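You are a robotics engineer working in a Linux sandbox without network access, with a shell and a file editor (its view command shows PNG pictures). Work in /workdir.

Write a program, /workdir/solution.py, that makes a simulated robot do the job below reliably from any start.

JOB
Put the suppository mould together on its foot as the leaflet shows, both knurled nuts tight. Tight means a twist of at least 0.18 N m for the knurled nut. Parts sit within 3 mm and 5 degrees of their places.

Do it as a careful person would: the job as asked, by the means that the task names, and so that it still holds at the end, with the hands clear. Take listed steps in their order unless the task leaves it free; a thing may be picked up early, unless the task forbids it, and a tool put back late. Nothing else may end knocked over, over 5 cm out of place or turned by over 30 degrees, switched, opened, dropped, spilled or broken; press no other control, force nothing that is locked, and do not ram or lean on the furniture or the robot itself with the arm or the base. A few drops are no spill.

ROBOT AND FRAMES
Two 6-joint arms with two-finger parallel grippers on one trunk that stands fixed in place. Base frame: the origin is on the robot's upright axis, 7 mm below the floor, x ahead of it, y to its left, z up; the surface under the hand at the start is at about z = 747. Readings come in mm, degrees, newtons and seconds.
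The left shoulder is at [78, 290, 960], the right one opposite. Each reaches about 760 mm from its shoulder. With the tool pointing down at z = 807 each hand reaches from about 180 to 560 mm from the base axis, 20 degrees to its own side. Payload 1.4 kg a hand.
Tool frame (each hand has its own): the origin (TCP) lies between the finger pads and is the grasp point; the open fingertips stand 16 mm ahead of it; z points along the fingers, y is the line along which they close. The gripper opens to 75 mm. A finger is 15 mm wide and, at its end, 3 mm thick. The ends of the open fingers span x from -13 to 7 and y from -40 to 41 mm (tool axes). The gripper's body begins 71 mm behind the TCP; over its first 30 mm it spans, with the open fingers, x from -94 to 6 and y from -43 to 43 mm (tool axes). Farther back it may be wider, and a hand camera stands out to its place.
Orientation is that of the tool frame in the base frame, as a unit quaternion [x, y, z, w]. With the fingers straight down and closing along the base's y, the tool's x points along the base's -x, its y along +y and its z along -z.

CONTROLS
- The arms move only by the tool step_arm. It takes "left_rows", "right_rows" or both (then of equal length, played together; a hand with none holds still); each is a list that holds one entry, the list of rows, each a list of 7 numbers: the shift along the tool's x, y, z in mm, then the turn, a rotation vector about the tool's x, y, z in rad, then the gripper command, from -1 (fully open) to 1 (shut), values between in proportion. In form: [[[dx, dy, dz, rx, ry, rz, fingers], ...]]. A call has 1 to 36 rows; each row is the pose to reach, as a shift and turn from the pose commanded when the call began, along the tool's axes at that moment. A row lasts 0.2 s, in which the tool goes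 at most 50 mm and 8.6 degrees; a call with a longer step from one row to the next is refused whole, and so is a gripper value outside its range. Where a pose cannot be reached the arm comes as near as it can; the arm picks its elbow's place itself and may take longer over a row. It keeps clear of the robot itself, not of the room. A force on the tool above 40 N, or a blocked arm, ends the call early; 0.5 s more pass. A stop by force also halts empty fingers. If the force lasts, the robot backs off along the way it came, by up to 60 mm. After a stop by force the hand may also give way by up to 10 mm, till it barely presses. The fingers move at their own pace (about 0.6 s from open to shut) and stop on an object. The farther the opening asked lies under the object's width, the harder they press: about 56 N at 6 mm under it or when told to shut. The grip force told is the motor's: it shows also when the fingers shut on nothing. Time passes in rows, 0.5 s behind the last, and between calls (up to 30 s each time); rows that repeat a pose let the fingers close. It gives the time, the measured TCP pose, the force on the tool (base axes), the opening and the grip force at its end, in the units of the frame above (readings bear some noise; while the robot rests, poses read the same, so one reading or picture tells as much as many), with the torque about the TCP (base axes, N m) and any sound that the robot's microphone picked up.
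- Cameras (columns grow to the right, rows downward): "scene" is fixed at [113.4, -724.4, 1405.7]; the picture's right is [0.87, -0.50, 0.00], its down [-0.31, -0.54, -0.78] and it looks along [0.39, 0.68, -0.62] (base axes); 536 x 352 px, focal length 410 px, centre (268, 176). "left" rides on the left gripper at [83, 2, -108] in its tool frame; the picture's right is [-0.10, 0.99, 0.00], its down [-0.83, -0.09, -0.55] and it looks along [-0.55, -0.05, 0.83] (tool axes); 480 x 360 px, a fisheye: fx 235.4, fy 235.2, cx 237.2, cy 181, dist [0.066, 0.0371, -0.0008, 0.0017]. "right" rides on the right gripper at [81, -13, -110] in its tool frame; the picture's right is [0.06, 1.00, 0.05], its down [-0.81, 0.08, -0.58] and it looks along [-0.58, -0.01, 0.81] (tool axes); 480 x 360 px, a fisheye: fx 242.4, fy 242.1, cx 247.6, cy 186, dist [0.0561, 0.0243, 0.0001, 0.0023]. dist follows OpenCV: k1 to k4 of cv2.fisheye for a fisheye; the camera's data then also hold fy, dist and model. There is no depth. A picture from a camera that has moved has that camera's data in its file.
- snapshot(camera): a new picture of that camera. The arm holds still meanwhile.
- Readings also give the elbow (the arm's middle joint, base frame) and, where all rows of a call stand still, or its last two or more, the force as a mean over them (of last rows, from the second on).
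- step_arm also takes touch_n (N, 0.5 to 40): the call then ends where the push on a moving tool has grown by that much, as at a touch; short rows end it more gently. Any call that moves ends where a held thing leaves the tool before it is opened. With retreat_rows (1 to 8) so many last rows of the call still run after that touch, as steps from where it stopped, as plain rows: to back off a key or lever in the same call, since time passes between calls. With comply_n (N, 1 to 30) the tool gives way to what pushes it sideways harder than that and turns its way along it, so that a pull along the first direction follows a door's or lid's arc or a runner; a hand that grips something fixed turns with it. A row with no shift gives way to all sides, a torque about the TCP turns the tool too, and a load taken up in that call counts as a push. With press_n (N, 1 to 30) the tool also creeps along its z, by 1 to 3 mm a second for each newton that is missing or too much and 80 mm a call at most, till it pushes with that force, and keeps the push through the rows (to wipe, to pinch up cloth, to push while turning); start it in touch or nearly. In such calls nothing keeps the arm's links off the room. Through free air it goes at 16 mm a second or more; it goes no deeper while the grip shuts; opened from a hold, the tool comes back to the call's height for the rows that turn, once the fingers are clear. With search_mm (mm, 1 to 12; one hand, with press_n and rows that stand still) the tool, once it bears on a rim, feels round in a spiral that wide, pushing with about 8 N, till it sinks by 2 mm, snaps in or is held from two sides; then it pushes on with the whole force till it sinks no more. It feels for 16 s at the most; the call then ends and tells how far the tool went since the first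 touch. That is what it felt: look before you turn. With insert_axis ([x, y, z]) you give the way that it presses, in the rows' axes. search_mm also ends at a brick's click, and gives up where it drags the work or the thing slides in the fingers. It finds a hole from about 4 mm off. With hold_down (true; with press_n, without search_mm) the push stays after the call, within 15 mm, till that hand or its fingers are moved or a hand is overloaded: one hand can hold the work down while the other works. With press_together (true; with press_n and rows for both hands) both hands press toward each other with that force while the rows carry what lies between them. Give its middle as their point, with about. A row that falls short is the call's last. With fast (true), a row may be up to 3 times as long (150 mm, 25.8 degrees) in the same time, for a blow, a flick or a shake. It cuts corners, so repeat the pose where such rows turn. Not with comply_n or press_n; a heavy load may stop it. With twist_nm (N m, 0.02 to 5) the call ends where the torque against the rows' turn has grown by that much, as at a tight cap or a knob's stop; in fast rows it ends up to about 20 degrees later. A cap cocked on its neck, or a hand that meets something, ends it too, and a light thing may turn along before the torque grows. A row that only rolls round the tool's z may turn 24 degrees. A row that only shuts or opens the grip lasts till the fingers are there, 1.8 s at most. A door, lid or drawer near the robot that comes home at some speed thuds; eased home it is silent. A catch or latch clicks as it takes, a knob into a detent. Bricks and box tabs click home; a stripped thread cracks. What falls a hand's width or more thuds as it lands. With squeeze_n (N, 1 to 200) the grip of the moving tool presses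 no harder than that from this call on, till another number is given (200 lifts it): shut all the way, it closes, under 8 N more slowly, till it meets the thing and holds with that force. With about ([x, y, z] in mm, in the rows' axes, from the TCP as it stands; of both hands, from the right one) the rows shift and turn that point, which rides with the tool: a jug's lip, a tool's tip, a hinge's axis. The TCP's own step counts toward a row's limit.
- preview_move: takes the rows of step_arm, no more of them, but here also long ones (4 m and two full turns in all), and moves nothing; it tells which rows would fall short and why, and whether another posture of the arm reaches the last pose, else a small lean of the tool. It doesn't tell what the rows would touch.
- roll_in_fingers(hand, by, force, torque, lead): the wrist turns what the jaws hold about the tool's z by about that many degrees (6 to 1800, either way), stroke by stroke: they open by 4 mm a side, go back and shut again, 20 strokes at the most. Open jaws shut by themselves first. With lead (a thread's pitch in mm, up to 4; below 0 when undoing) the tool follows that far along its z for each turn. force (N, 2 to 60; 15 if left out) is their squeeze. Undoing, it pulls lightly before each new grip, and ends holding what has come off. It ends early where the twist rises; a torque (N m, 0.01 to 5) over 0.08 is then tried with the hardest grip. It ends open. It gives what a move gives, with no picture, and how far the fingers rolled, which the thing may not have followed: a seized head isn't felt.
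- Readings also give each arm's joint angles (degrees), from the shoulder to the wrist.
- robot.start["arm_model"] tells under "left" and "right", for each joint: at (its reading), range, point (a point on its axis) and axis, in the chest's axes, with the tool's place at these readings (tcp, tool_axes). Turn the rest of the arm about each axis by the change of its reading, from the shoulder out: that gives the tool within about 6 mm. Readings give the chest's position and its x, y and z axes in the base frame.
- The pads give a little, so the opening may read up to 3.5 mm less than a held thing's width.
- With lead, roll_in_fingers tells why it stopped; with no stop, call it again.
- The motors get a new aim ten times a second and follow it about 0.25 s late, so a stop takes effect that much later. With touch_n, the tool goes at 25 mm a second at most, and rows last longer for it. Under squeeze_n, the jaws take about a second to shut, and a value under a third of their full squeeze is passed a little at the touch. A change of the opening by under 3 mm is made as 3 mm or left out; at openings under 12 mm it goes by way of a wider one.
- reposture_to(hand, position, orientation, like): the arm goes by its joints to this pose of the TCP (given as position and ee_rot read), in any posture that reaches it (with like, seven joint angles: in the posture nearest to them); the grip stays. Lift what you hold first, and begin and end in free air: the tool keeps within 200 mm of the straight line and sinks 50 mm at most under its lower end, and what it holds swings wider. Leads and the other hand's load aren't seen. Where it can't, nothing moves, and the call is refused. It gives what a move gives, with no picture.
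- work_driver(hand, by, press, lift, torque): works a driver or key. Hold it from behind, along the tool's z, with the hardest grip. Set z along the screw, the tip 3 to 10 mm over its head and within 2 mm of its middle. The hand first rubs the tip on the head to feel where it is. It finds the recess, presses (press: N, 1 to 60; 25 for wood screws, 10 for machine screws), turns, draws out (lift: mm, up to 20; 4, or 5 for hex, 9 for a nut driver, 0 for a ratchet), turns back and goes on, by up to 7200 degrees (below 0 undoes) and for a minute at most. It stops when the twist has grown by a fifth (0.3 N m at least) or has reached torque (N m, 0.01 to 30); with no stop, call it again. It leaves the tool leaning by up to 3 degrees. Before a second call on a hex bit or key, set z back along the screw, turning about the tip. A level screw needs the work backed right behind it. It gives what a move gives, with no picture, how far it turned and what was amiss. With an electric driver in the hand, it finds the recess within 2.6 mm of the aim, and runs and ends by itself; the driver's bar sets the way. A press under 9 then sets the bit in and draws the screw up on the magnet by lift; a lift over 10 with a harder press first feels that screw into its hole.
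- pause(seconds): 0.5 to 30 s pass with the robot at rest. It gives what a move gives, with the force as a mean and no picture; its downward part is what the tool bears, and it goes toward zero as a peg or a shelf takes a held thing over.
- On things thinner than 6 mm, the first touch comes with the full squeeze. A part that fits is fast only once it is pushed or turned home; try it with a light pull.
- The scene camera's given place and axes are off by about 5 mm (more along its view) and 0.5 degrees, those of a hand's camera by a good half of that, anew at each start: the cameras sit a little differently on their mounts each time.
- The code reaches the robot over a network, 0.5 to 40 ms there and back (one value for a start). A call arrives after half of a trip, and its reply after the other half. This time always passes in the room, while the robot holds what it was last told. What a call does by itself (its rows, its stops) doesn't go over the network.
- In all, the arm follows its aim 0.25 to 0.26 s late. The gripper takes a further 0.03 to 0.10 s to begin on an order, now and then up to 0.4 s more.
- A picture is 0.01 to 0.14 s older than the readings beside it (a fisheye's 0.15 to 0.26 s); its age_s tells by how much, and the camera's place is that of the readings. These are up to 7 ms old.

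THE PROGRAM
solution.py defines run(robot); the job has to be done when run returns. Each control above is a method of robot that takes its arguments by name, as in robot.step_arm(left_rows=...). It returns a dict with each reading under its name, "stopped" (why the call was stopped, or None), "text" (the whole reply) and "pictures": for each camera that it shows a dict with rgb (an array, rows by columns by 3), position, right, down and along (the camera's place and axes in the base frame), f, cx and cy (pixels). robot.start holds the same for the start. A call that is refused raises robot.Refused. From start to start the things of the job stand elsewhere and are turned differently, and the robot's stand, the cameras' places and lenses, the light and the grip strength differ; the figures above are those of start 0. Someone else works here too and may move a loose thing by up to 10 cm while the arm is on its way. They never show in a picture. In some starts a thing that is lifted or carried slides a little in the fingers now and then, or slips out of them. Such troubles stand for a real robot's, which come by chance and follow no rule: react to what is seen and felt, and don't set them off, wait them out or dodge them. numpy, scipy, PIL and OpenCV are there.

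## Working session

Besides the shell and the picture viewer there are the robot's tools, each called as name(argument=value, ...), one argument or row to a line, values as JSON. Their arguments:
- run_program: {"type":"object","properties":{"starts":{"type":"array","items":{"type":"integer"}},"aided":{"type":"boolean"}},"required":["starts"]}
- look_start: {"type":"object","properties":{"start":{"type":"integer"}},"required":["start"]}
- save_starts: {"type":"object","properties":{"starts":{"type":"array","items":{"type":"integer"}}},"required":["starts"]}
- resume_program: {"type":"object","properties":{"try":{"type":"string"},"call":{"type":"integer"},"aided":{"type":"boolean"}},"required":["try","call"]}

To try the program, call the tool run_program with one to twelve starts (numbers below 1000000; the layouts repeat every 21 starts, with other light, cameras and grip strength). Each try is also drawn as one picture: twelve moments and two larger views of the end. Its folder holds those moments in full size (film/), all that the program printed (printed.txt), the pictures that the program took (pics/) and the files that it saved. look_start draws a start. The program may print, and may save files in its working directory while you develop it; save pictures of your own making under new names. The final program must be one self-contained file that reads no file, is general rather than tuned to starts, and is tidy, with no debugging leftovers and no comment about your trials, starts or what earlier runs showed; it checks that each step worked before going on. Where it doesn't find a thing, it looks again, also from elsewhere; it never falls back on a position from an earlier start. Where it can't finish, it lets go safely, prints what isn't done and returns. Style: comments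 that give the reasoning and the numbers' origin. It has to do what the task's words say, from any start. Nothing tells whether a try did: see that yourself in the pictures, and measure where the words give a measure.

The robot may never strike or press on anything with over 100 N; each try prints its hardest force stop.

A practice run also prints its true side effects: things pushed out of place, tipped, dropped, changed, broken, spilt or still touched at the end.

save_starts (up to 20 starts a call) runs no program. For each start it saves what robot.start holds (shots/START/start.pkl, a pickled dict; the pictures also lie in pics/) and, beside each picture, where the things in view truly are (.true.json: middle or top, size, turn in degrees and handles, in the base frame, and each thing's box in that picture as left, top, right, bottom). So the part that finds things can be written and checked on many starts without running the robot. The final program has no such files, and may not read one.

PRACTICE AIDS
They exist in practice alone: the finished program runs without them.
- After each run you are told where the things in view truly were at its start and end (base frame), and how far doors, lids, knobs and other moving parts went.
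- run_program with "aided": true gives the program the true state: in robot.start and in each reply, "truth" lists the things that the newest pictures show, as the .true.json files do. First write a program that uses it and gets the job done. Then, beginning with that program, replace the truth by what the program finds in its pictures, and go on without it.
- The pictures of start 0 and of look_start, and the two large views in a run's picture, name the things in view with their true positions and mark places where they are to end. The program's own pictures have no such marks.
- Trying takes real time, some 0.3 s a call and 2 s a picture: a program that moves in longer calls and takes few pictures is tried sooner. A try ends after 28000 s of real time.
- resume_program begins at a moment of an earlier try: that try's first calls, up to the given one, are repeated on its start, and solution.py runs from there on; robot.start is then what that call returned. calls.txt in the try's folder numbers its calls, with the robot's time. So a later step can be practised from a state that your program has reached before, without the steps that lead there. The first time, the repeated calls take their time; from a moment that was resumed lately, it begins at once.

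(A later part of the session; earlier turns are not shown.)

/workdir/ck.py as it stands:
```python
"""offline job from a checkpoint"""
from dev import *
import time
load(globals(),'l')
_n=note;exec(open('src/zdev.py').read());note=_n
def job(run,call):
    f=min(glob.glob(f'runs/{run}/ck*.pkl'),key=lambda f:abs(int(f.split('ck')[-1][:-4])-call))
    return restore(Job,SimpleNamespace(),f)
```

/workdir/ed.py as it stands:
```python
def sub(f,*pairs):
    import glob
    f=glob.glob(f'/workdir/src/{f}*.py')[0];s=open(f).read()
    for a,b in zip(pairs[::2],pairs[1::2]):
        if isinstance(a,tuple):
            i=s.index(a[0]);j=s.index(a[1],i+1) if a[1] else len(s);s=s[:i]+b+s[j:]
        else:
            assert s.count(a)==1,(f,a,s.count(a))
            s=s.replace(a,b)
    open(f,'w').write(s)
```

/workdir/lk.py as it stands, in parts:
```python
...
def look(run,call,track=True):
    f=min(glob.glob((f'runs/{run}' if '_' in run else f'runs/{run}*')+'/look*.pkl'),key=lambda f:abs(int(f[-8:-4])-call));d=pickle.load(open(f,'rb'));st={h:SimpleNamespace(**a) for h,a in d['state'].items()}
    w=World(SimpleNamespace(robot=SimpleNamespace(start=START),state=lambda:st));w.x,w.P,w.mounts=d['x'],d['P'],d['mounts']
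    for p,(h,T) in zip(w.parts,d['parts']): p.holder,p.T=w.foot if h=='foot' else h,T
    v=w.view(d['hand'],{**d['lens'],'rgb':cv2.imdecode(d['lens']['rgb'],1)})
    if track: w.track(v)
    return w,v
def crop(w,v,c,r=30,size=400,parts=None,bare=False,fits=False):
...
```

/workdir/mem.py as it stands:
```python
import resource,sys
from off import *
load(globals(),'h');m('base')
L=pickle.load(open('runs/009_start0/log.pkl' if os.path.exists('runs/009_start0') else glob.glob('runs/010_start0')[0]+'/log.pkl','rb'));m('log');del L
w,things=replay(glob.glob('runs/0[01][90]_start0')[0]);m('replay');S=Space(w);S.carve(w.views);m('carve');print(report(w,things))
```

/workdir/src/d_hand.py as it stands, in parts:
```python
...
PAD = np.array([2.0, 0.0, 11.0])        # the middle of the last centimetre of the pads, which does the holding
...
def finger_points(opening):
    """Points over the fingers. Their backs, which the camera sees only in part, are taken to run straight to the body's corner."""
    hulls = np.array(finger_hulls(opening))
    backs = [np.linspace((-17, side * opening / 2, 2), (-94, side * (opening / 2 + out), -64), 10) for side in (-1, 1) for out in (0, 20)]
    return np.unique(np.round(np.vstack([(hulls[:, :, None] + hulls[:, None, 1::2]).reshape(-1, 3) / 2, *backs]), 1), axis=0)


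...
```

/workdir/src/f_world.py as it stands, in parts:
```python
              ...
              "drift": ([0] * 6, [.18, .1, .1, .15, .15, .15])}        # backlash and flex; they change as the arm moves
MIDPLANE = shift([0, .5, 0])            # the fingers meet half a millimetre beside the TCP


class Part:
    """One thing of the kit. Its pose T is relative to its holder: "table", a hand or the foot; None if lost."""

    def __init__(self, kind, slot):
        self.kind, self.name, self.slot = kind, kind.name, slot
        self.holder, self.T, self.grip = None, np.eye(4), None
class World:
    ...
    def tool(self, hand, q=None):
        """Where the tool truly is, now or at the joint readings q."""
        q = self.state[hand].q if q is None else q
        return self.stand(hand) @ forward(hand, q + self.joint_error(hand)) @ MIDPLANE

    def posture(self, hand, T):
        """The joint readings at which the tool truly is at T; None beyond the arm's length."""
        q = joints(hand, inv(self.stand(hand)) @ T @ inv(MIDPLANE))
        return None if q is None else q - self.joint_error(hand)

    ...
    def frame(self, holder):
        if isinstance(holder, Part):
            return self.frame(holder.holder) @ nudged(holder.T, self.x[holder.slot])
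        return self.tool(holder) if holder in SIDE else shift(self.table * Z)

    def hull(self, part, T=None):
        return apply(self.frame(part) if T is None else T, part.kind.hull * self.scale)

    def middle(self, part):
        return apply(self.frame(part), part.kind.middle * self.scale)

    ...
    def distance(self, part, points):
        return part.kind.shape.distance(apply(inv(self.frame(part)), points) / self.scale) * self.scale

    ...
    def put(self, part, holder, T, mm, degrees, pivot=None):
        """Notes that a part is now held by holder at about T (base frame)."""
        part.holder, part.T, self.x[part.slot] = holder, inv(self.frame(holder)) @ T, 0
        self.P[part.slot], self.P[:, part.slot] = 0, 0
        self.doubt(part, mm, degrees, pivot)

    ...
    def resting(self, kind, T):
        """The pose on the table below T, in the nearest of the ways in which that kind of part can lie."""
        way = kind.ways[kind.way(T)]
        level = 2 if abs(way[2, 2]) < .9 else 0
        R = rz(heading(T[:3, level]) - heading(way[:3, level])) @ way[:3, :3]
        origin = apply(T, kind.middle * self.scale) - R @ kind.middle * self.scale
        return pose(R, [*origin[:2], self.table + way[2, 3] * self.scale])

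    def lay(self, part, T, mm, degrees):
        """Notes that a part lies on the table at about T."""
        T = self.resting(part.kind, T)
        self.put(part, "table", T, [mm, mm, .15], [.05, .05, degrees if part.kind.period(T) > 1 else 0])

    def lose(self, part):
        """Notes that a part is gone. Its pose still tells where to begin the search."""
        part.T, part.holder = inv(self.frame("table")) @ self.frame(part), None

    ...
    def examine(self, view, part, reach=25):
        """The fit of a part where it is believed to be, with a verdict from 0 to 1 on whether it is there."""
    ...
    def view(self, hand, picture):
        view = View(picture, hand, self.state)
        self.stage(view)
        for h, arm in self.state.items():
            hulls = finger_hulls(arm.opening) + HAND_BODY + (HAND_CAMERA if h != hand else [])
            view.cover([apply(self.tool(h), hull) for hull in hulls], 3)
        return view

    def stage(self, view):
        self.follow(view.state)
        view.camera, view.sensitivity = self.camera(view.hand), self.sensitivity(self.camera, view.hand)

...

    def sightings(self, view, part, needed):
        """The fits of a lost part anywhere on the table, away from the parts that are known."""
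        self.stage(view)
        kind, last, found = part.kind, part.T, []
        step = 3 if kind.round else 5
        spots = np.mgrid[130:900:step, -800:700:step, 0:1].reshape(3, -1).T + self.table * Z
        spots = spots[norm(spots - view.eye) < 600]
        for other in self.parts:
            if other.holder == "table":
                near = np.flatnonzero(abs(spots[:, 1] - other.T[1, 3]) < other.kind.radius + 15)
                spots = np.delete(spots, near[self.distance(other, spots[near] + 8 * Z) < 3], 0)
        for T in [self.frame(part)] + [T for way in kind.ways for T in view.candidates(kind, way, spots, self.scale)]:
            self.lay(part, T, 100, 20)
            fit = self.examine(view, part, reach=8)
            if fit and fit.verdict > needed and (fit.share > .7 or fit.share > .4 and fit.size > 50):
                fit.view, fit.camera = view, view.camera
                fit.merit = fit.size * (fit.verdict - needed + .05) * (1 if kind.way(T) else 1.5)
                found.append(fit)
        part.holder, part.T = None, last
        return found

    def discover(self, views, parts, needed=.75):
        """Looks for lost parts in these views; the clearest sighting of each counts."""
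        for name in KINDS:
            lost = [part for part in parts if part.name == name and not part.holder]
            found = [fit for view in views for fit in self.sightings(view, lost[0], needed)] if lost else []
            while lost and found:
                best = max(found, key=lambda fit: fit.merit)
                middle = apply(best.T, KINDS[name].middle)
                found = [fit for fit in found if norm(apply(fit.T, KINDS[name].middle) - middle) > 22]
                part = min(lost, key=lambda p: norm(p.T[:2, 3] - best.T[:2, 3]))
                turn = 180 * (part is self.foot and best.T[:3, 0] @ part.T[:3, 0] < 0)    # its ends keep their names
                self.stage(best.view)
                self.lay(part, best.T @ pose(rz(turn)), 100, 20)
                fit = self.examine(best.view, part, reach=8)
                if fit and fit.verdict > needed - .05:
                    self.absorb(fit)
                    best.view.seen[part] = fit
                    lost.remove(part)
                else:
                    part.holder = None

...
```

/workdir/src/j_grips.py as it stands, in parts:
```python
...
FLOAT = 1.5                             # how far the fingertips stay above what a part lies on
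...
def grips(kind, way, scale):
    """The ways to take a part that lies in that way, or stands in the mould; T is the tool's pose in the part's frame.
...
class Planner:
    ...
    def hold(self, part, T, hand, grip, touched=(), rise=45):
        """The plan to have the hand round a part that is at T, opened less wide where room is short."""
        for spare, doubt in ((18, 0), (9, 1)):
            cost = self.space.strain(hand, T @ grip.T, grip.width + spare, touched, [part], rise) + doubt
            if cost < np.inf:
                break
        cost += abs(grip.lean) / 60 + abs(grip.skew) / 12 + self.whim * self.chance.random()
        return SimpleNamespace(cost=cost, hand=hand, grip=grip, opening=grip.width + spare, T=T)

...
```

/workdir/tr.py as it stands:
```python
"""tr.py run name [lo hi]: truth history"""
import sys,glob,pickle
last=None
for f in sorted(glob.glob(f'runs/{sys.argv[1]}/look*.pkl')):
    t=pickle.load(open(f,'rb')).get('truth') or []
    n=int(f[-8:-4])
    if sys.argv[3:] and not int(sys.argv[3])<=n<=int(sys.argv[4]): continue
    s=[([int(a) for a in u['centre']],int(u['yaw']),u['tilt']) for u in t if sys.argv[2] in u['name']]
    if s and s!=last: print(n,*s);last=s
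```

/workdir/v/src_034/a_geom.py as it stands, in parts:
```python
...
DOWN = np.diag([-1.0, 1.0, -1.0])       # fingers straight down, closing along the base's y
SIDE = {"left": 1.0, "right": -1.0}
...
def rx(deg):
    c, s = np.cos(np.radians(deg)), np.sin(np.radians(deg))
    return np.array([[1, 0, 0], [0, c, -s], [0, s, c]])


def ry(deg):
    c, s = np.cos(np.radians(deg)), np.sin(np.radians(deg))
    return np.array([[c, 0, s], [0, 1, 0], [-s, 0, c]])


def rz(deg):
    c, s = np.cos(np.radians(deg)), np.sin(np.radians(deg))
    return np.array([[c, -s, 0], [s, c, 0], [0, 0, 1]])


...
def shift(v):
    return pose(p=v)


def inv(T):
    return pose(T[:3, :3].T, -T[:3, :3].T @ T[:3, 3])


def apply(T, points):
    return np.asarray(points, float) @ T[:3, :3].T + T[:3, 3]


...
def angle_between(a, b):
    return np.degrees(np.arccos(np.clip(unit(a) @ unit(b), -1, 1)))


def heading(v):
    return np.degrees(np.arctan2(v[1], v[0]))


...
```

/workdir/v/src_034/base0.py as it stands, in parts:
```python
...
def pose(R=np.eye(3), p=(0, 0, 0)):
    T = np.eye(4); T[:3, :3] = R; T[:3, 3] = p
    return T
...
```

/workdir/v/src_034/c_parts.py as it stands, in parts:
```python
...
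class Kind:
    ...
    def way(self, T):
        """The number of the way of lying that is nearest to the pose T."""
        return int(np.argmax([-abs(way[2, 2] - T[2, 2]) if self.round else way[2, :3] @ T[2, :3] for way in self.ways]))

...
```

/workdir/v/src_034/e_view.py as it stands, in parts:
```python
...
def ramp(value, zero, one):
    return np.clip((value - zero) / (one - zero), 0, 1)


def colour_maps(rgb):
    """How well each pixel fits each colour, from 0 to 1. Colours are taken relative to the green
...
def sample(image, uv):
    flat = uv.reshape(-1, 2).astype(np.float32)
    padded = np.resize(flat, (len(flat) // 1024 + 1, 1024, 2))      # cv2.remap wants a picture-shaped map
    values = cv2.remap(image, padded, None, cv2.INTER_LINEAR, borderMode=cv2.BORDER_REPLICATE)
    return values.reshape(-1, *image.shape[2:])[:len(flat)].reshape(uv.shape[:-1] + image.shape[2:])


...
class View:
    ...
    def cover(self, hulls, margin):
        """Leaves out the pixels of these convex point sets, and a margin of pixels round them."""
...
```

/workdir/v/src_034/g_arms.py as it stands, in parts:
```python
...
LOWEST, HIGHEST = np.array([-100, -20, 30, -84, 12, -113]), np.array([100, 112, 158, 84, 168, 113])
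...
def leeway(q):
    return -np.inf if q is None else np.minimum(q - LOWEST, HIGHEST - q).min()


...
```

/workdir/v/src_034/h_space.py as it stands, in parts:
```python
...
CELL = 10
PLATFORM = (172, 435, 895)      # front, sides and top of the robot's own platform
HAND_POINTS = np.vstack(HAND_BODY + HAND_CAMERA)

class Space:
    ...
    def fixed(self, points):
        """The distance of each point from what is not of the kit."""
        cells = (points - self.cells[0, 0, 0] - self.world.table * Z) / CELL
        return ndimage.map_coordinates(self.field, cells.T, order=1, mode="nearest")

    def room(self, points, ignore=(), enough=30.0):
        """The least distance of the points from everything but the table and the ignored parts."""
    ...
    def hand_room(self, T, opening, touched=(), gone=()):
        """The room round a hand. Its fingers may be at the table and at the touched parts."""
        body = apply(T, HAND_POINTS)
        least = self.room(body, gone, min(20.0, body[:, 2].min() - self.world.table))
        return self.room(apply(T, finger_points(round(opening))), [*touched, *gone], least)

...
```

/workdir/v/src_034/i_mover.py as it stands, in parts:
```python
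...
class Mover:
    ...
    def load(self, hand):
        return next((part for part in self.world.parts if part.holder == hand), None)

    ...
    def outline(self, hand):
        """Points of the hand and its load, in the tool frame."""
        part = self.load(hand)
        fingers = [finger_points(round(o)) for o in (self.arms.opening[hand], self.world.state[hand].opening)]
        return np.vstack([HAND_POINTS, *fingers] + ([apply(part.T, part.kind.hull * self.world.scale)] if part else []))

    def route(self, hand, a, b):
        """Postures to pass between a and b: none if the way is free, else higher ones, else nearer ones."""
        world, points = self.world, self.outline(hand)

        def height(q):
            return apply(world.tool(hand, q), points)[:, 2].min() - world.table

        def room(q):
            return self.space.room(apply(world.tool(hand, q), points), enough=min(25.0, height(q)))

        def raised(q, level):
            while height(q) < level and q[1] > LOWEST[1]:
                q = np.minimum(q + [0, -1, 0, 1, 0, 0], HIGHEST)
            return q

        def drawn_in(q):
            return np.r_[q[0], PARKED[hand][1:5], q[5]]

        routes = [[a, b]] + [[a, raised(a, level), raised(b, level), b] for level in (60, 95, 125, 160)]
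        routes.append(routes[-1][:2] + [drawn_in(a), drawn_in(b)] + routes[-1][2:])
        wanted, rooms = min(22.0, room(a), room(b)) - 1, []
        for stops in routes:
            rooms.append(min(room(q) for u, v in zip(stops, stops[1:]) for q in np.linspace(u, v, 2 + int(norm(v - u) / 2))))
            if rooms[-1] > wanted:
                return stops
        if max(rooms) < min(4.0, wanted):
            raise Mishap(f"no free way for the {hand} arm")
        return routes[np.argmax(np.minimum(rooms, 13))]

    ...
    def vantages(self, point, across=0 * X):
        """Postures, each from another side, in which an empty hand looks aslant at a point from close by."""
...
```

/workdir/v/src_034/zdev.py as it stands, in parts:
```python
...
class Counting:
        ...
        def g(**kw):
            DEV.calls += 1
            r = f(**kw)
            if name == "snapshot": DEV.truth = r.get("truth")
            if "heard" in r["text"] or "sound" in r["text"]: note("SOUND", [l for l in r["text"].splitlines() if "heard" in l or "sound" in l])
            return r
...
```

```bash
cd /workdir && export OMP_NUM_THREADS=1 OPENBLAS_NUM_THREADS=1 && cp -r src v/src_035 && cat dev.py | cut -c1-200 && python3 - <<'E'
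from ed import sub
sub('e_','self.colours = {name: values.astype(np.float32) for name, values in colour_maps(rgb).items()}','self.colours = {name: (255 * values).astype(np.uint8) for name, values in colour_maps(rgb).items()}',
'return sample(self.colours[name], uv), sample(self.clear, uv)','return sample(self.colours[name], uv) / 255, sample(self.clear, uv)',
'(self.colours[colour] * self.clear < .5)','(self.colours[colour] * self.clear < 128)',
'''        return np.stack([cv2.GaussianBlur(ramp(np.sqrt(np.maximum(f, 0)), .015, .09), (0, 0), 1.0) for f in facing])''',
'''        return np.array([cv2.GaussianBlur(ramp(np.sqrt(np.maximum(f, 0)), .015, .09), (0, 0), 1.0) for f in facing], np.float16)''')
sub('h_','''        self.cells = np.moveaxis(np.mgrid[0:1000:CELL, -900:900:CELL, 0:400:CELL], 0, -1).astype(float)
''','''        self.cells = np.moveaxis(np.mgrid[0:1000:CELL, -900:900:CELL, 0:1][..., 0], 0, -1)
''','self.cells[:, :, 0, :2]','self.cells[..., :2]','view.colours["mat"] > .5','view.colours["mat"] > 127','self.cells[:, :, 0] + (world','self.cells + (world',
'x, y, z = np.moveaxis(self.cells, -1, 0)','x, y, z = self.cells[..., :1], self.cells[..., 1:2], np.arange(0, 400, CELL)','self.cells[0, 0, 0]','self.cells[0, 0]')
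E
python3 mem.py
```

```text
"""loads the source parts into one namespace for offline work"""
import glob,pickle,sys,os
def load(ns,upto='z'):
    ns.setdefault('note',lambda *a:print(*a) if os.environ.get('V') else None)
    for f in sorted(glob.glob('/workdir/src/[a-z]_*.py')):
        if os.path.basename(f)[0]<=upto: exec(compile(open(f).read(),f,'exec'),ns)
    ns['np'].set_printoptions(precision=2,suppress=True,linewidth=180)
base 81 81 | log 92 92 | replay 314 237 | carve 314 271 | scale +0.004 z +0.7 off [-7.02 -5.19] rms 1.5
```

```bash
cd /workdir && export OMP_NUM_THREADS=1 OPENBLAS_NUM_THREADS=1 && grep -E "MISHAP|CHECK|GONE|pick|set down|pull|seek|sight|fit" runs/035_start47/notes.txt | tail -32 | cut -c1-120; cat > t17.py <<'E'
from ck import *
for run,call in (('035_start47',9999),('035_start55',9999)):
    J=job(run,call);w=J.world
    for p in w.parts: print(p.name,p.holder if not isinstance(p.holder,Part) else 'foot',w.middle(p)-w.table*Z,round(heading(w.frame(p)[:3,2 if p.name=='guide pin' else 0])))
E
python3 t17.py
```

```text
341 pick left pouring frame 41 0 way 0
354 set down pouring frame [240.   -20.   731.49]
363 [1392] CHECKPOINT pouring frame
363 pick right pouring frame 0 0 way 0
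369 GONE pouring frame table [193.97 -46.35  -0.02] 0
369 MISHAP the pouring frame has been moved
369 [1409] CHECKPOINT pouring frame
374 MISHAP no free way for the left arm
374 [1425] CHECKPOINT pouring frame
378 GONE pouring frame None [193.92 -46.31  -0.02] 0
378 seek pouring frame [193.92 -46.31  -0.02]
378 MISHAP no free way for the left arm
378 [1430] CHECKPOINT pouring frame
381 seek pouring frame [193.92 -46.31  -0.02]
381 MISHAP no free way for the left arm
381 [1433] CHECKPOINT pouring frame
384 seek pouring frame [193.92 -46.31  -0.02]
384 MISHAP no free way for the left arm
384 [1436] CHECKPOINT pouring frame
387 seek pouring frame [193.92 -46.31  -0.02]
390   sighting (np.float64(0.69), array([194.11, -46.09, 730.85]), 0, 247)
393   sighting None
398   sighting (np.float64(0.77), array([194.89, -46.45, 730.79]), 0, 242)
409 MISHAP there is no way to get at the pouring frame
409 [1487] CHECKPOINT pouring frame
416 MISHAP no free way for the left arm
416 [1501] CHECKPOINT pouring frame
421 MISHAP no free way for the left arm
421 [1508] CHECKPOINT pouring frame
426 MISHAP no free way for the left arm
426 [1516] CHECKPOINT pouring frame
431 MISHAP no free way for the left arm
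foot table [ 478.18 -232.5    35.55] 89
tip plate foot [ 477.88 -232.9    24.77] 89
barrel plate foot [ 477.8  -231.76   41.09] 89
pouring frame table [194.51 -45.94   5.07] 91
pin block table [468.46  -8.84  46.24] -131
lid table [ 397.38 -460.07   16.21] 0
nut table [ 396.17 -110.66   14.4 ] 0
nut table [400.35 -37.59  14.35] 0
guide pin table [319.98 -41.87   6.48] 149
guide pin table [349.54  37.35   6.45] 10
foot table [ 461.16 -214.57   33.56] 90
tip plate foot [ 460.79 -215.16   22.7 ] 90
barrel plate foot [ 460.74 -214.3    38.64] 90
pouring frame foot [ 460.53 -214.56   52.03] -90
pin block table [455.49  30.68  16.17] 39
lid table [ 353.5  -263.61   15.11] 144
nut table [ 419.63 -420.34   13.76] 0
nut table [ 522.7  -351.04   13.42] 0
guide pin foot [ 461.12 -266.89   44.99] -125
guide pin table [ 624.02 -250.16    6.06] 28
```

```bash
cd /workdir && ls runs/035_start47 | grep -v -E "^look|^ck"; ls runs/035_start47/film
```

```text
calls.txt
film
film.png
notes.txt
pics
printed.txt
solution.py
00_0s.png
01_48s.png
02_93s.png
03_137s.png
04_215s.png
05_311s.png
06_393s.png
07_549s.png
08_762s.png
09_947s.png
10_1115s.png
11_1263s.png
```

View /workdir/runs/035_start47/film/11_1263s.png

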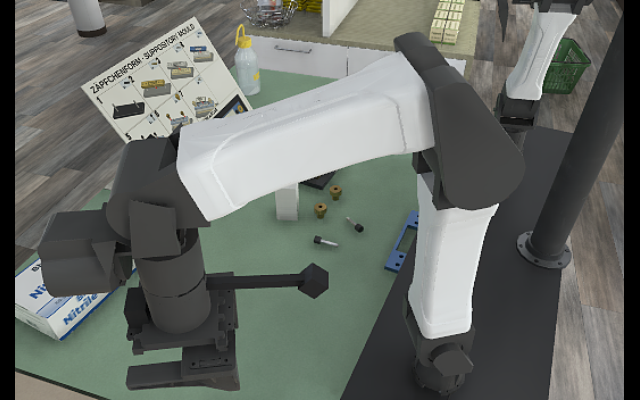

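```bash
cd /workdir && export OMP_NUM_THREADS=1 OPENBLAS_NUM_THREADS=1 && cat > t17.py <<'E'
from ck import *
J=job('035_start47',381);w=J.world;p=w.parts[3]
print(J.arms.q('left'),J.arms.q('right'))
last = np.r_[p.T[:2, 3], w.table + 20]
for hand,q in itertools.islice(J.vantages(last+40*Z),3):
    print(hand,q,w.tool(hand,q)[:3,3])
    pts=J.outline(hand)
    try: print(len(J.route(hand,J.arms.q(hand),q)))
    except Mishap as e: print(e)
    print([round(J.space.room(apply(w.tool(hand,u),pts))) for u in np.linspace(J.arms.q(hand),q,12)])
E
python3 t17.py; grep -n -A6 "^369 .*CHECK" runs/035_start47/notes.txt | cut -c1-150; sed -n 368,375p runs/035_start47/calls.txt | cut -c1-150
```

```text
[-61.3   30.66  94.54  55.66  92.41 -58.88] [-34.8    4.77 100.07  74.    90.23  -0.36]
left [-51.84  15.37 124.63  23.3  128.69  64.48] [213.21 -12.91 836.79]
no free way for the left arm
[15, 8, 3, -1, -2, -3, -1, 1, 5, 6, 9, 8]
right [ 40.24   4.46 137.76  30.02  51.28 -78.05] [213.21 -79.71 836.79]
2
[30, 30, 30, 30, 30, 30, 30, 30, 30, 30, 29, -5]
left [-61.93  30.73  94.02  55.91  92.24 -59.34] [193.92 -46.31 850.83]
2
[15, 15, 14, 14, 14, 14, 13, 13, 13, 13, 13, 12]
270:369 [1409] CHECKPOINT pouring frame
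271-371   look r pour:0.81/0.8/0.5 guid:0.81/1.0/0.2
272-374   look l !pour:0.00/1.0/0.0
273-374 MISHAP no free way for the left arm
274-374 [1425] CHECKPOINT pouring frame
275-378   look l !pour:0.00/1.0/0.0
276-378 GONE pouring frame None [193.92 -46.31  -0.02] 0
368 1121.0 s step_arm
369 1121.2 s snapshot
370 1124.4 s step_arm
371 1124.5 s snapshot
372 1133.1 s step_arm
373 1140.9 s step_arm
374 1141.0 s snapshot
375 1142.4 s step_arm
```

```bash
cd /workdir && grep -E "MISHAP|GONE|pick|set down|pull|seek|sight|fit|SOUND|pour" runs/035_start55/notes.txt | awk '$1>=230 && $1<=420' | sed 's/np.float64//; s/  */ /g' | cut -c1-130 | head -70
```

```text
230 look l !pour:0.19/0.6/1.4
230 sighting None
233 sighting None
236 sighting None
240 sighting ((0.64), array([ 375.12, -108.4 , 786.99]), 1, 319)
242 look l !pour:0.21/1.0/0.7
242 sighting ((0.44), array([377.93, -65.69, 740.51]), 0, 214)
245 look l !pour:0.30/0.4/1.0
245 sighting None
248 sighting ((0.56), array([220.78, 368.32, 740.4 ]), 0, 502)
251 sighting None
254 sighting None
257 sighting None
259 sighting None
261 sighting None
263 sighting None
266 sighting ((0.5), array([255.95, 503.85, 740.35]), 0, 519)
269 sighting None
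272 sighting None
275 sighting None
278 sighting None
281 sighting None
283 sighting None
286 sighting None
289 sighting None
291 sighting None
291 pick right pouring frame 30 0 way 0
294 look r foot:0.81/0.2/1.5 barr:0.98/0.4/1.9 !pour:0.35/0.9/3.4
294 MISHAP the pouring frame is not where it was
294 [1180] CHECKPOINT pouring frame
296 look r foot:0.77/0.2/0.3 barr:1.00/0.4/1.1 !pour:0.40/0.8/2.5
296 GONE pouring frame None [451. -58.96 0.29] 0
296 seek pouring frame [451. -58.96 0.29]
299 sighting ((0.46), array([455.85, -57.8 , 736.92]), 0, 244)
301 sighting ((0.44), array([457.72, -57.42, 737. ]), 0, 202)
303 sighting ((0.44), array([452.57, -60.93, 737.05]), 0, 194)
306 sighting ((0.89), array([453.57, -57.36, 737.06]), 0, 362)
306 pick right pouring frame 20 0 way 0
310 look r foot:0.78/0.2/0.4 barr:0.99/0.4/1.7 !pour:0.44/0.9/3.5
310 MISHAP the pouring frame is not where it was
310 [1219] CHECKPOINT pouring frame
312 look r foot:0.70/0.2/0.5 barr:1.00/0.4/1.0 !pour:0.54/0.9/3.6
312 GONE pouring frame None [453.57 -57.26 0.02] 0
312 seek pouring frame [453.57 -57.26 0.02]
315 sighting ((0.47), array([455.88, -57.85, 736.89]), 0, 243)
317 sighting ((0.47), array([457.26, -57.46, 736.99]), 0, 201)
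319 sighting ((0.44), array([452.68, -60.82, 737.05]), 0, 194)
322 sighting ((0.86), array([448.65, -57.47, 736.96]), 0, 357)
322 pick right pouring frame 36 0 way 0
325 look r foot:0.85/0.2/1.6 barr:0.99/0.4/1.8 !pour:0.35/0.8/1.8
325 MISHAP the pouring frame is not where it was
325 [1256] CHECKPOINT pouring frame
327 look r foot:0.76/0.2/0.5 barr:1.00/0.3/1.2 !pour:0.38/0.8/2.1
327 GONE pouring frame None [448.64 -57.45 0. ] 0
327 seek pouring frame [448.64 -57.45 0. ]
330 sighting ((0.45), array([453.77, -59.67, 736.89]), 0, 244)
332 sighting ((0.44), array([457.55, -57.04, 736.77]), 0, 203)
334 sighting ((0.46), array([452.67, -60.76, 736.91]), 0, 193)
337 sighting ((0.82), array([450.36, -57.21, 736.86]), 0, 349)
337 pick right pouring frame 30 0 way 0
340 look r foot:0.86/0.2/1.5 barr:1.00/0.4/1.6 !pour:0.33/0.9/2.8
340 MISHAP the pouring frame is not where it was
340 [1294] CHECKPOINT pouring frame
342 look r foot:0.75/0.2/0.3 barr:1.00/0.3/1.1 !pour:0.37/0.8/1.9
342 GONE pouring frame None [449.6 -57.96 0.03] 0
342 seek pouring frame [449.6 -57.96 0.03]
345 sighting ((0.5), array([455.88, -57.76, 736.76]), 0, 245)
347 sighting ((0.45), array([457.45, -57.02, 736.82]), 0, 203)
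349 sighting ((0.43), array([452.5 , -60.75, 736.89]), 0, 194)
352 sighting ((0.84), array([450.95, -58.6 , 737.1 ]), 0, 350)
```

```bash
cd /workdir && export OMP_NUM_THREADS=1 OPENBLAS_NUM_THREADS=1 && python3 tr.py 035_start55 "pouring frame" 190 420 | cut -c1-120 | head -20; cat > t18.py <<'E'
from lk import *
import time
ims=[]
for call in map(int,sys.argv[2:]):
    w,v=look(sys.argv[1],call);p=w.parts[3];t=time.time()
    if p.holder: w.lose(p)
    F=w.sightings(v,p,.1);last=p.T
    F=sorted(F,key=lambda f:-f.verdict)[:2];res=[]
    for f in F:
      for R in [ry(s*a) for a in (4,8,13,19) for s in (-1,1)]+[rx(s*a) for a in (12,25) for s in (-1,1)]:
        U=w.resting(p.kind,f.T)@pose(R);dz=w.table-w.hull(p,U)[:,2].min()
        U=shift(dz*(v.eye-U[:3,3])/(v.eye-U[:3,3])[2])@U
        w.put(p,'table',U,[8,8,2],[3,3,5]);g=w.examine(v,p,10)
        if g:
            w.put(p,'table',g.T,[8,8,3],[6,6,5]);g=w.examine(v,p,4)
        if g: res.append(g)
    res.sort(key=lambda g:-g.verdict)
    print(call,[round(f.verdict,2) for f in F],[(round(g.verdict,2),g.T[:3,3]-w.table*Z,g.T[2,:2]*57) for g in res[:2]],round(time.time()-t,1))
    if res:
        w.put(p,'table',res[0].T,1,1);ims.append(crop(w,v,w.middle(p),110,360,[p]))
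while len(ims)%4: ims.append(ims[0]*0)
cv2.imwrite('v/m.png',np.vstack([np.hstack(ims[i:i+4]) for i in range(0,len(ims),4)]))
E
python3 t18.py 035_start55 230 240 242 294 299 301 303 306 | sed 's/np.float64//g; s/array//g; s/  */ /g'
```

```text
190 ([381, 140, 742], 27, 0)
215 ([380, 138, 781], 27, 1)
220 ([456, -56, 752], 41, 8)
362 ([455, -54, 752], 41, 8)
364 ([454, -55, 791], 41, 8)
367 ([466, -206, 846], -88, 7)
369 ([465, -207, 875], -88, 7)
372 ([311, 5, 796], 149, 2)
378 ([306, 2, 742], 149, 0)
388 ([306, 2, 787], 150, 0)
392 ([414, -160, 755], 83, 16)
230 [(0.36), (0.32)] [((0.99), ([450.82, -59.34, 8.75]), ([-4.58, -4.88])), ((0.99), ([450.84, -59.95, 7.94]), ([-4.82, -5.69]))] 1.3
240 [(0.82), (0.5)] [((0.98), ([453.56, -58.88, 4.81]), ([-3.48, -7.34])), ((0.98), ([453.41, -58.89, 5.03]), ([-3.55, -7.21]))] 0.9
242 [(0.48), (0.48)] [((0.98), ([451.77, -58.76, 8.8 ]), ([-4.47, -6.52])), ((0.98), ([451.88, -58.74, 8.72]), ([-4.44, -6.47]))] 1.2
294 [(0.46), (0.45)] [((0.99), ([451.62, -57.68, 8.37]), ([-4.24, -5.99])), ((0.98), ([451.37, -58.07, 8.77]), ([-4.32, -6.58]))] 1.4
299 [(0.45), (0.42)] [((0.99), ([451.04, -58.9 , 8.92]), ([-4.56, -6.22])), ((0.98), ([451.04, -58.9 , 8.92]), ([-4.56, -6.23]))] 1.5
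301 [(0.45), (0.42)] [((0.99), ([451.22, -58.96, 8.97]), ([-4.49, -6.56])), ((0.99), ([451.11, -58.92, 9.07]), ([-4.53, -6.4 ]))] 1.5
303 [(0.44), (0.43)] [((0.99), ([450.43, -58.8 , 9.64]), ([-4.83, -5.49])), ((0.99), ([450.43, -58.8 , 9.64]), ([-4.83, -5.49]))] 1.6
306 [(0.89), (0.89)] [((0.99), ([450.6 , -58.85, 9.14]), ([-4.81, -5.73])), ((0.99), ([450.65, -58.86, 9.07]), ([-4.78, -5.9 ]))] 1.0
```

```bash
cd /workdir && export OMP_NUM_THREADS=1 OPENBLAS_NUM_THREADS=1 && python3 tr.py 035_start55 "pouring frame" 390 600 | cut -c1-120 | head -6; ls runs/035_start55/look0{39,40,41,42}*.pkl | sed 's/.*look0//; s/.pkl//' | tr '\n' ' '; python3 t18.py 035_start55 $(ls runs/035_start55/look0{39[3-9],40,41,42}*.pkl | sed 's/.*look0//; s/.pkl//' | head -8) | sed 's/np.float64//g; s/array//g; s/  */ /g'
```

```text
392 ([414, -160, 755], 83, 16)
438 ([386, -158, 748], 98, 7)
449 ([384, -159, 793], 98, 7)
451 ([465, -208, 845], 91, 7)
453 ([465, -208, 875], 91, 7)
456 ([471, -215, 838], -91, 2)
392 395 397 399 401 404 406 409 413 416 418 420 423 425 427 395 [(0.46)] [((0.98), ([ 408.7 , -162.63, 12.56]), ([ 2.17, -13.52])), ((0.98), ([ 408.78, -162.63, 12.49]), ([ 2.21, -13.88]))] 0.8
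397 [(0.2)] [((0.34), ([ 388.3 , -168.49, 29.21]), ([-18.92, -14.1 ])), ((0.25), ([ 405.45, -166.53, 7.38]), ([-7.62, -1.11]))] 0.8
399 [(0.55), (0.26)] [((1.0), ([ 408.91, -162.37, 12.13]), ([ 2.36, -14.64])), ((1.0), ([ 408.99, -162.36, 12.19]), ([ 2.42, -15.32]))] 1.3
401 [(0.56), (0.21)] [((0.98), ([ 408.62, -162.9 , 12.6 ]), ([ 2.47, -16.05])), ((0.98), ([ 408.57, -162.89, 12.4 ]), ([ 2.52, -16. ]))] 0.9
404 [] [] 0.0
406 [(0.8)] [((0.99), ([ 408.56, -164.49, 9.61]), ([ 1.15, -16.07])), ((0.99), ([ 408.65, -164.32, 10.02]), ([ 1.31, -16.52]))] 0.6
409 [(0.43), (0.42)] [((0.98), ([ 408.95, -163.88, 12.67]), ([ 1.99, -14.99])), ((0.98), ([ 408.85, -163.79, 12.72]), ([ 2.01, -14.96]))] 1.5
413 [(0.41), (0.4)] [((0.99), ([ 408.81, -163.61, 12.7 ]), ([ 1.94, -14.79])), ((0.99), ([ 408.78, -163.59, 12.72]), ([ 1.95, -14.77]))] 1.6
```

View /workdir/v/m.png

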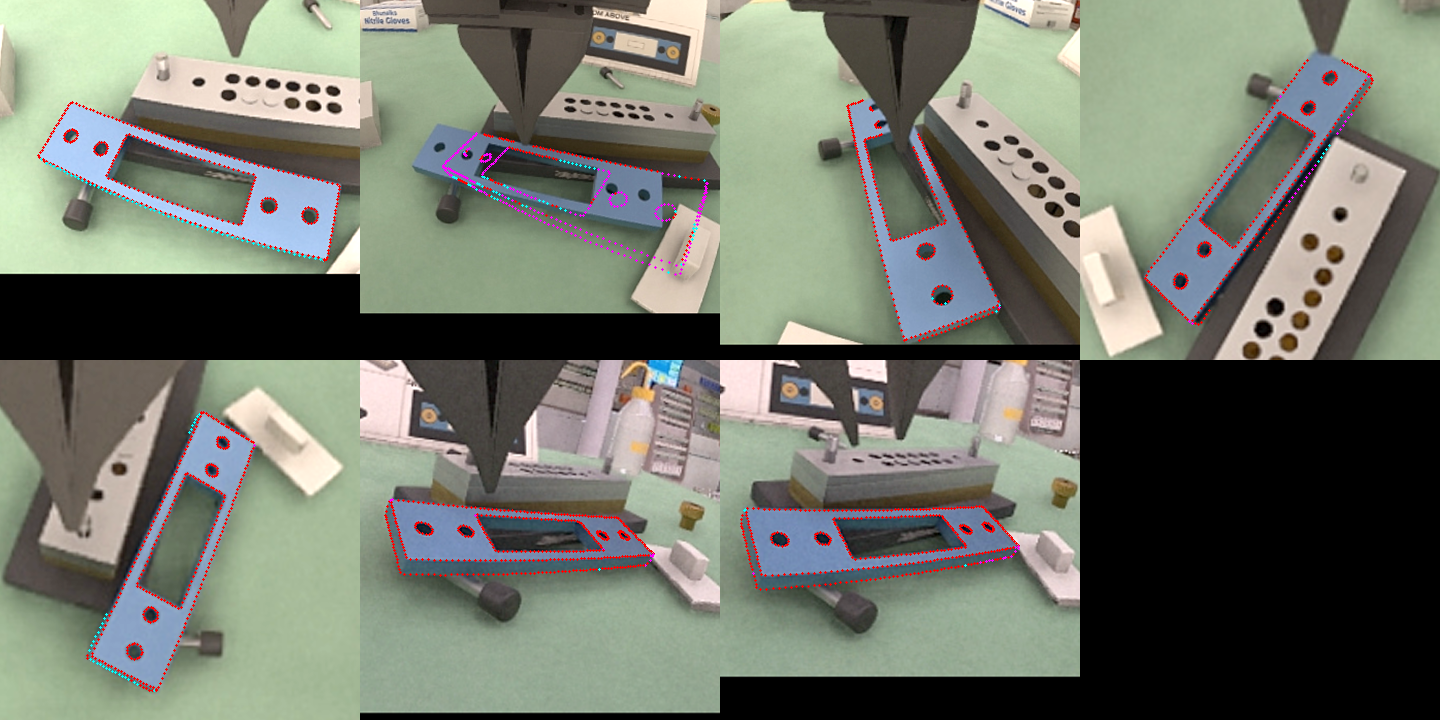

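```bash
cd /workdir && export OMP_NUM_THREADS=1 OPENBLAS_NUM_THREADS=1 && python3 - <<'E'
from ed import sub
sub('f_','''MIDPLANE = shift([0, .5, 0])            # the fingers meet half a millimetre beside the TCP
''','''MIDPLANE = shift([0, .5, 0])            # the fingers meet half a millimetre beside the TCP
PLATFORM = (172, 435, 895)              # front, sides and top of the robot's own platform
# Its top in strips, narrow enough to stay convex in a fisheye.
PLATFORM_TOP = [np.array(list(itertools.product((0, PLATFORM[0] - 4), (y, y + 58), [PLATFORM[2] - 5])), float)
                for y in range(-PLATFORM[1], PLATFORM[1], 58)]
# How a plate lies with one end or one side on a pin, a nut or the foot.
SLANTS = [ry(side * a) for side in (-1, 1) for a in (4, 8, 13, 19)] + [rx(side * a) for side in (-1, 1) for a in (12, 25, 40)]
''',
'''            view.cover([apply(self.tool(h), hull) for hull in hulls], 3)
''','''            view.cover([apply(self.tool(h), hull) for hull in hulls], 3)
        view.cover(PLATFORM_TOP, 1)
''',
('    def sightings(','        self.stage(view)'),'''    def prop(self, part, T):
        self.put(part, "table", T, [8, 8, 3], 5)

    def slanted(self, view, part, flat):
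        """A flat fit is given up for a clearly better one in which the part has fallen partly onto something."""
        best = flat
        for R in SLANTS if flat.verdict < .92 else ():
            T = self.resting(part.kind, flat.T) @ pose(R)
            sight = view.eye - T[:3, 3]
            fit = SimpleNamespace(T=shift((self.table - self.hull(part, T)[:, 2].min()) * sight / sight[2]) @ T)
            for reach in (10, 4):
                self.prop(part, fit.T)
                if not (fit := self.examine(view, part, reach)):
                    break
            if fit and fit.verdict > max(best.verdict, flat.verdict + .08, .8) and angle_between(fit.T[:3, 2], Z) > 3:
                best = fit
        return best

    def sightings(self, view, part, needed):
        """The fits of a lost part anywhere on the table, away from the parts that are known."""
''',
'kind, last, found = part.kind, part.T, []','kind, last, fits = part.kind, part.T, []',
('            fit = self.examine(view, part, reach=8)\n            if fit and fit.verdict > needed and','    def discover'),'''            fits.append(self.examine(view, part, reach=8))
        fits = sorted(filter(None, fits), key=lambda fit: -fit.verdict)
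        if part.grip and not kind.round:
            fits[:2] = [self.slanted(view, part, fit) for fit in fits[:2] if fit.verdict > .1]
        for fit in fits:
            fit.view, fit.camera = view, view.camera
            fit.merit = fit.size * (fit.verdict - needed + .05) * (1 if kind.way(fit.T) else 1.5)
        part.holder, part.T = None, last
        return [fit for fit in fits if fit.verdict > needed and (fit.share > .7 or fit.share > .4 and fit.size > 50)]

''',
'''                self.lay(part, best.T @ pose(rz(turn)), 100, 20)
''','''                self.lay(part, best.T @ pose(rz(turn)), 100, 20)
                if angle_between(best.T[:3, 2], part.T[:3, 2]) > 3:
                    self.prop(part, best.T)
''')
sub('h_','''PLATFORM = (172, 435, 895)      # front, sides and top of the robot's own platform
''','')
sub('i_','''                q = np.minimum(q + [0, -1, 0, 1, 0, 0], HIGHEST)
''','''                above = world.posture(hand, shift(8 * Z) @ world.tool(hand, q))
                q = above if leeway(above) > 0 else np.minimum(q + [0, -1, 0, 1, 0, 0], HIGHEST)
''','(60, 95, 125, 160)','(60, 95, 125, 160, 195)',
'''                if cost < np.inf:
                    found.append((cost, turn''','''                if cost < np.inf:
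                    sight = np.linspace(apply(T, self.world.mounts[hand][:3, 3]), point, 12)
                    cost += 3 * (self.space.fixed(sight).min() < 10)
                    found.append((cost, turn''')
E
cat > t17.py <<'E'
from ck import *
J=job('035_start55',9999);w=J.world;p=w.parts[9];T=w.frame(p);S=J.space
kind=p.kind;scale=w.scale
lying=pose(kind.ways[0][:3,:3],kind.ways[0][:3,3]*scale)
for hand in SIDE:
  for side in (0,-20,20):
    print(hand,side)
    for lean in (10,15,20,25,30,36,41):
        row=''
        for turn in range(-60,61,15):
          for base in (0,180):
            R=rz(base+turn)@ry(-lean)@DOWN@rx(side);pp=apply(lying,44.8*scale*Z)-R@PAD;pp[2]=FLOAT-(finger_points(0)@R[2]).min()
            U=T@inv(lying)@pose(R,pp);m=leeway(w.posture(hand,U))
            if m>0: row+=f' {base+turn}:{m:.0f}/{S.hand_room(U,25,(),[p]):.0f}'
        if row: print('  ',lean,row)
E
python3 t17.py
```

```text
left 0
left -20
left 20
right 0
   25  -45:5/-5 -30:10/-5 -15:10/-5 0:6/-5
   30  -60:13/-5 -45:22/-5 -30:26/-5 -15:26/-5 0:22/-5 15:14/-5
   36  -60:27/-4 -45:35/1 -30:39/1 -15:39/-5 0:36/-5 15:28/-5 30:12/-5
   41  -60:35/-3 -45:44/-3 -30:48/-3 -15:48/-3 0:44/-5 15:36/-5 30:21/-5
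right -20
   10  225:6/18 240:23/6
   15  -60:10/-5 225:6/16 240:23/6
   20  -60:24/-5 -45:12/-5 225:5/16 240:23/6
   25  -60:34/-5 -45:26/-5 -30:13/-5 240:20/8
   30  -60:42/-4 -45:37/-5 -30:27/-5 -15:10/-5 240:17/14
   36  -60:50/-3 -45:47/-0 -30:40/-5 -15:27/-5 0:2/-5 240:11/14
   41  -60:56/-6 -45:54/-6 -30:48/-5 -15:37/-5 0:19/-5 240:5/10
right 20
   10  30:8/-5 45:20/14 60:25/14
   15  15:8/-5 30:20/-0 45:26/14 60:28/14
   20  0:10/-5 15:23/-5 30:29/5 45:31/16 60:30/14
   25  -15:11/-5 0:25/-5 15:33/-5 30:36/6 45:36/16 60:31/13
   30  -30:8/-4 -15:26/-1 0:36/0 15:41/1 30:42/6 45:40/9 60:32/9
   36  -30:26/1 -15:39/-3 0:46/-3 15:50/-3 30:49/4 45:44/2 60:34/6
   41  -45:16/-2 -30:36/-3 -15:47/-6 0:53/-6 15:55/-4 30:53/-2 45:47/-2 60:34/6
```

```bash
cd /workdir && export OMP_NUM_THREADS=1 OPENBLAS_NUM_THREADS=1 && cat > t17.py <<'E'
from ck import *
J=job('035_start55',9999);w=J.world;p=w.parts[9];T=w.frame(p);S=J.space
for g in grips(p.kind,0,round(w.scale,2)):
    U=T@g.T
    if leeway(w.posture('right',U))>0:
        s=''
        for nm,pts in (('body',apply(U,HAND_POINTS)),('fing',apply(U,finger_points(25)))):
            f=S.fixed(pts);s+=f' {nm} fixed {f.min():.0f} at {pts[f.argmin()]-w.table*Z} '+' '.join(f'{q.name[:3]}{w.distance(q,pts).min():.0f}' for q in w.parts if w.distance(q,pts).min()<8 and q is not p)
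        print(g.lean,g.skew,s)
i,j=62,65
print(S.heights[i-10:i+10,j-10:j+10].astype(int)//10)
E
python3 t17.py; ls runs/035_start55/look*.jpg | tail -3
```

```text
30 0  body fixed -5 at [ 700.17 -266.25  128.64]  fing fixed -5 at [ 691.52 -248.54  110.22] 
36 0  body fixed -5 at [ 684.17 -274.78  139.82] pou4 fing fixed -2 at [ 685.28 -254.36  125.26] 
41 0  body fixed -5 at [ 684.38 -274.66  127.9 ] foo7 bar-1 pou-4 nut2 fing fixed -1 at [ 676.16 -259.22  127.9 ] 
36 35  body fixed -5 at [ 700.15 -234.2   125.24]  fing fixed 0 at [ 684.55 -226.26  125.25] 
41 35  body fixed -5 at [ 690.12 -253.93  141.48]  fing fixed 5 at [ 679.87 -235.47  127.89] 
30 -35  body fixed -5 at [ 680.94 -285.59  120.86]  fing fixed -5 at [ 681.72 -279.25  120.86] 
36 -35  body fixed 2 at [ 667.63 -295.16  125.27] bar4 pou1 fing fixed 4 at [ 672.18 -257.94  125.26] 
41 -35  body fixed 10 at [ 657.37 -293.91  127.92] foo7 tip4 bar-2 pou-4 fing fixed 14 at [ 661.92 -256.68  127.91] 
-30 35  body fixed -1 at [ 667.82 -297.71   83.56]  fing fixed 12 at [ 658.98 -285.98   71.59] 
[[ 0  0  0  0  0  0  0  0  0  0  0  0  0  0  0  0  0  0  0  0]
 [ 0  0  0  0  0  0  0  0  0  0  0  0  0  0  0  0  0  0  0  0]
 [ 0  0  0  0  0  0  0  0  0  0  0  0  0  0  0  0  0  0  0  0]
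 [ 0  0  0  0  0  0  0  0  0  0  0  0  0  0  0  0  0  0  0  0]
 [ 0  0  0  0  0  0  0  0  0  0  0  0  0  0  0  0  0  0  0  0]
 [ 0  0  0  0  0  0  0  0  0  0  0  0  0  0  0  0  0  0  0  0]
 [ 0  0  0  0  0  0  0  0  0  0  0  0  0  0  0  0  0  0  0  0]
 [ 0  0  0  0  0  0  0  0  0  0  0  0  0  0  0  0  0  0  0  0]
 [ 0  0  0  0  0  0  0  0  0  0  0  0  0  0  0  0  0  0  0  0]
 [ 0  0  0  0  0  0  0  0  0  0  0  0  0  0  0  0  0  0  0  0]
 [ 0  0  0  0  0  0  0  0  0  0  0  0  0  0  0  0  0  0  0  0]
 [ 0  0  0  0  0  0  0  0  0  0  0  0  0  0  0  0  0  0  0  0]
 [ 0  0  0  0  0  0  0  0  0  0  0  0  0  0  0  0  0  0  0  0]
 [ 0  0  0  0  0  0  0  0  0  0  0  0  0  0  0  0  0  0  0  0]
 [13 13  0  0  0  0  0  0  0  0  0  0  0  0  0  0  0  0  0  0]
 [13 13 13 24 24 24  0  0  0  0  0  0  0  0  0  0  0  0  0  0]
 [24 24 24 24 24 24 24 24 24 24  0  0  0  0  0  0  0  0  0  0]
 [24 24 24 24 24 24 24 24 24 24 24 24 24 24  0  0  0  0  0  0]
 [24 24 24 24 24 24 24 24 24 24 24 24 24 24 24 24 24 24  0  0]
 [24 24 24 24 24 24 24 24 24 24 24 24 24 24 24 24 24 24 24 24]]
runs/035_start55/look0662.jpg
runs/035_start55/look0664.jpg
runs/035_start55/look0668.jpg
```

View /workdir/runs/035_start55/look0662.jpg

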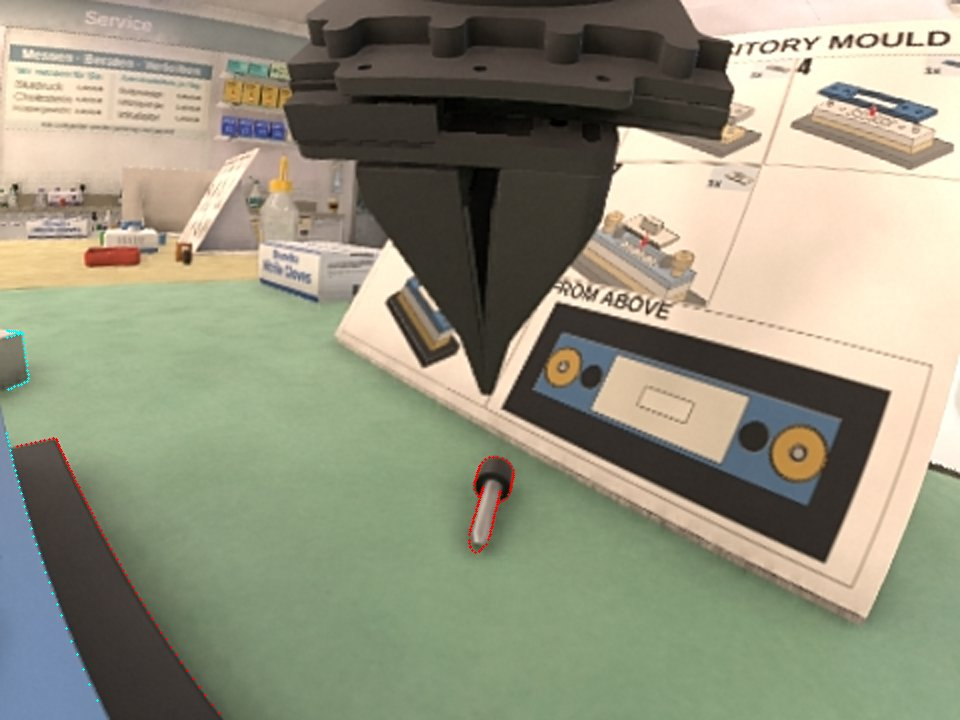

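```bash
cd /workdir && python3 - <<'E'
import json,glob
for s in (13,34,0,5,9):
    for f in glob.glob(f'shots/{s}/pics/*scene*.true.json')[:1]:
        d=json.load(open(f));d=d if isinstance(d,list) else d.get('things',d)
        for t in d:
            if 'leaf' in t['name'] or 'card' in t['name']: print(s,{k:v for k,v in t.items() if k!='box'})
E
```

```text
(no output)
```

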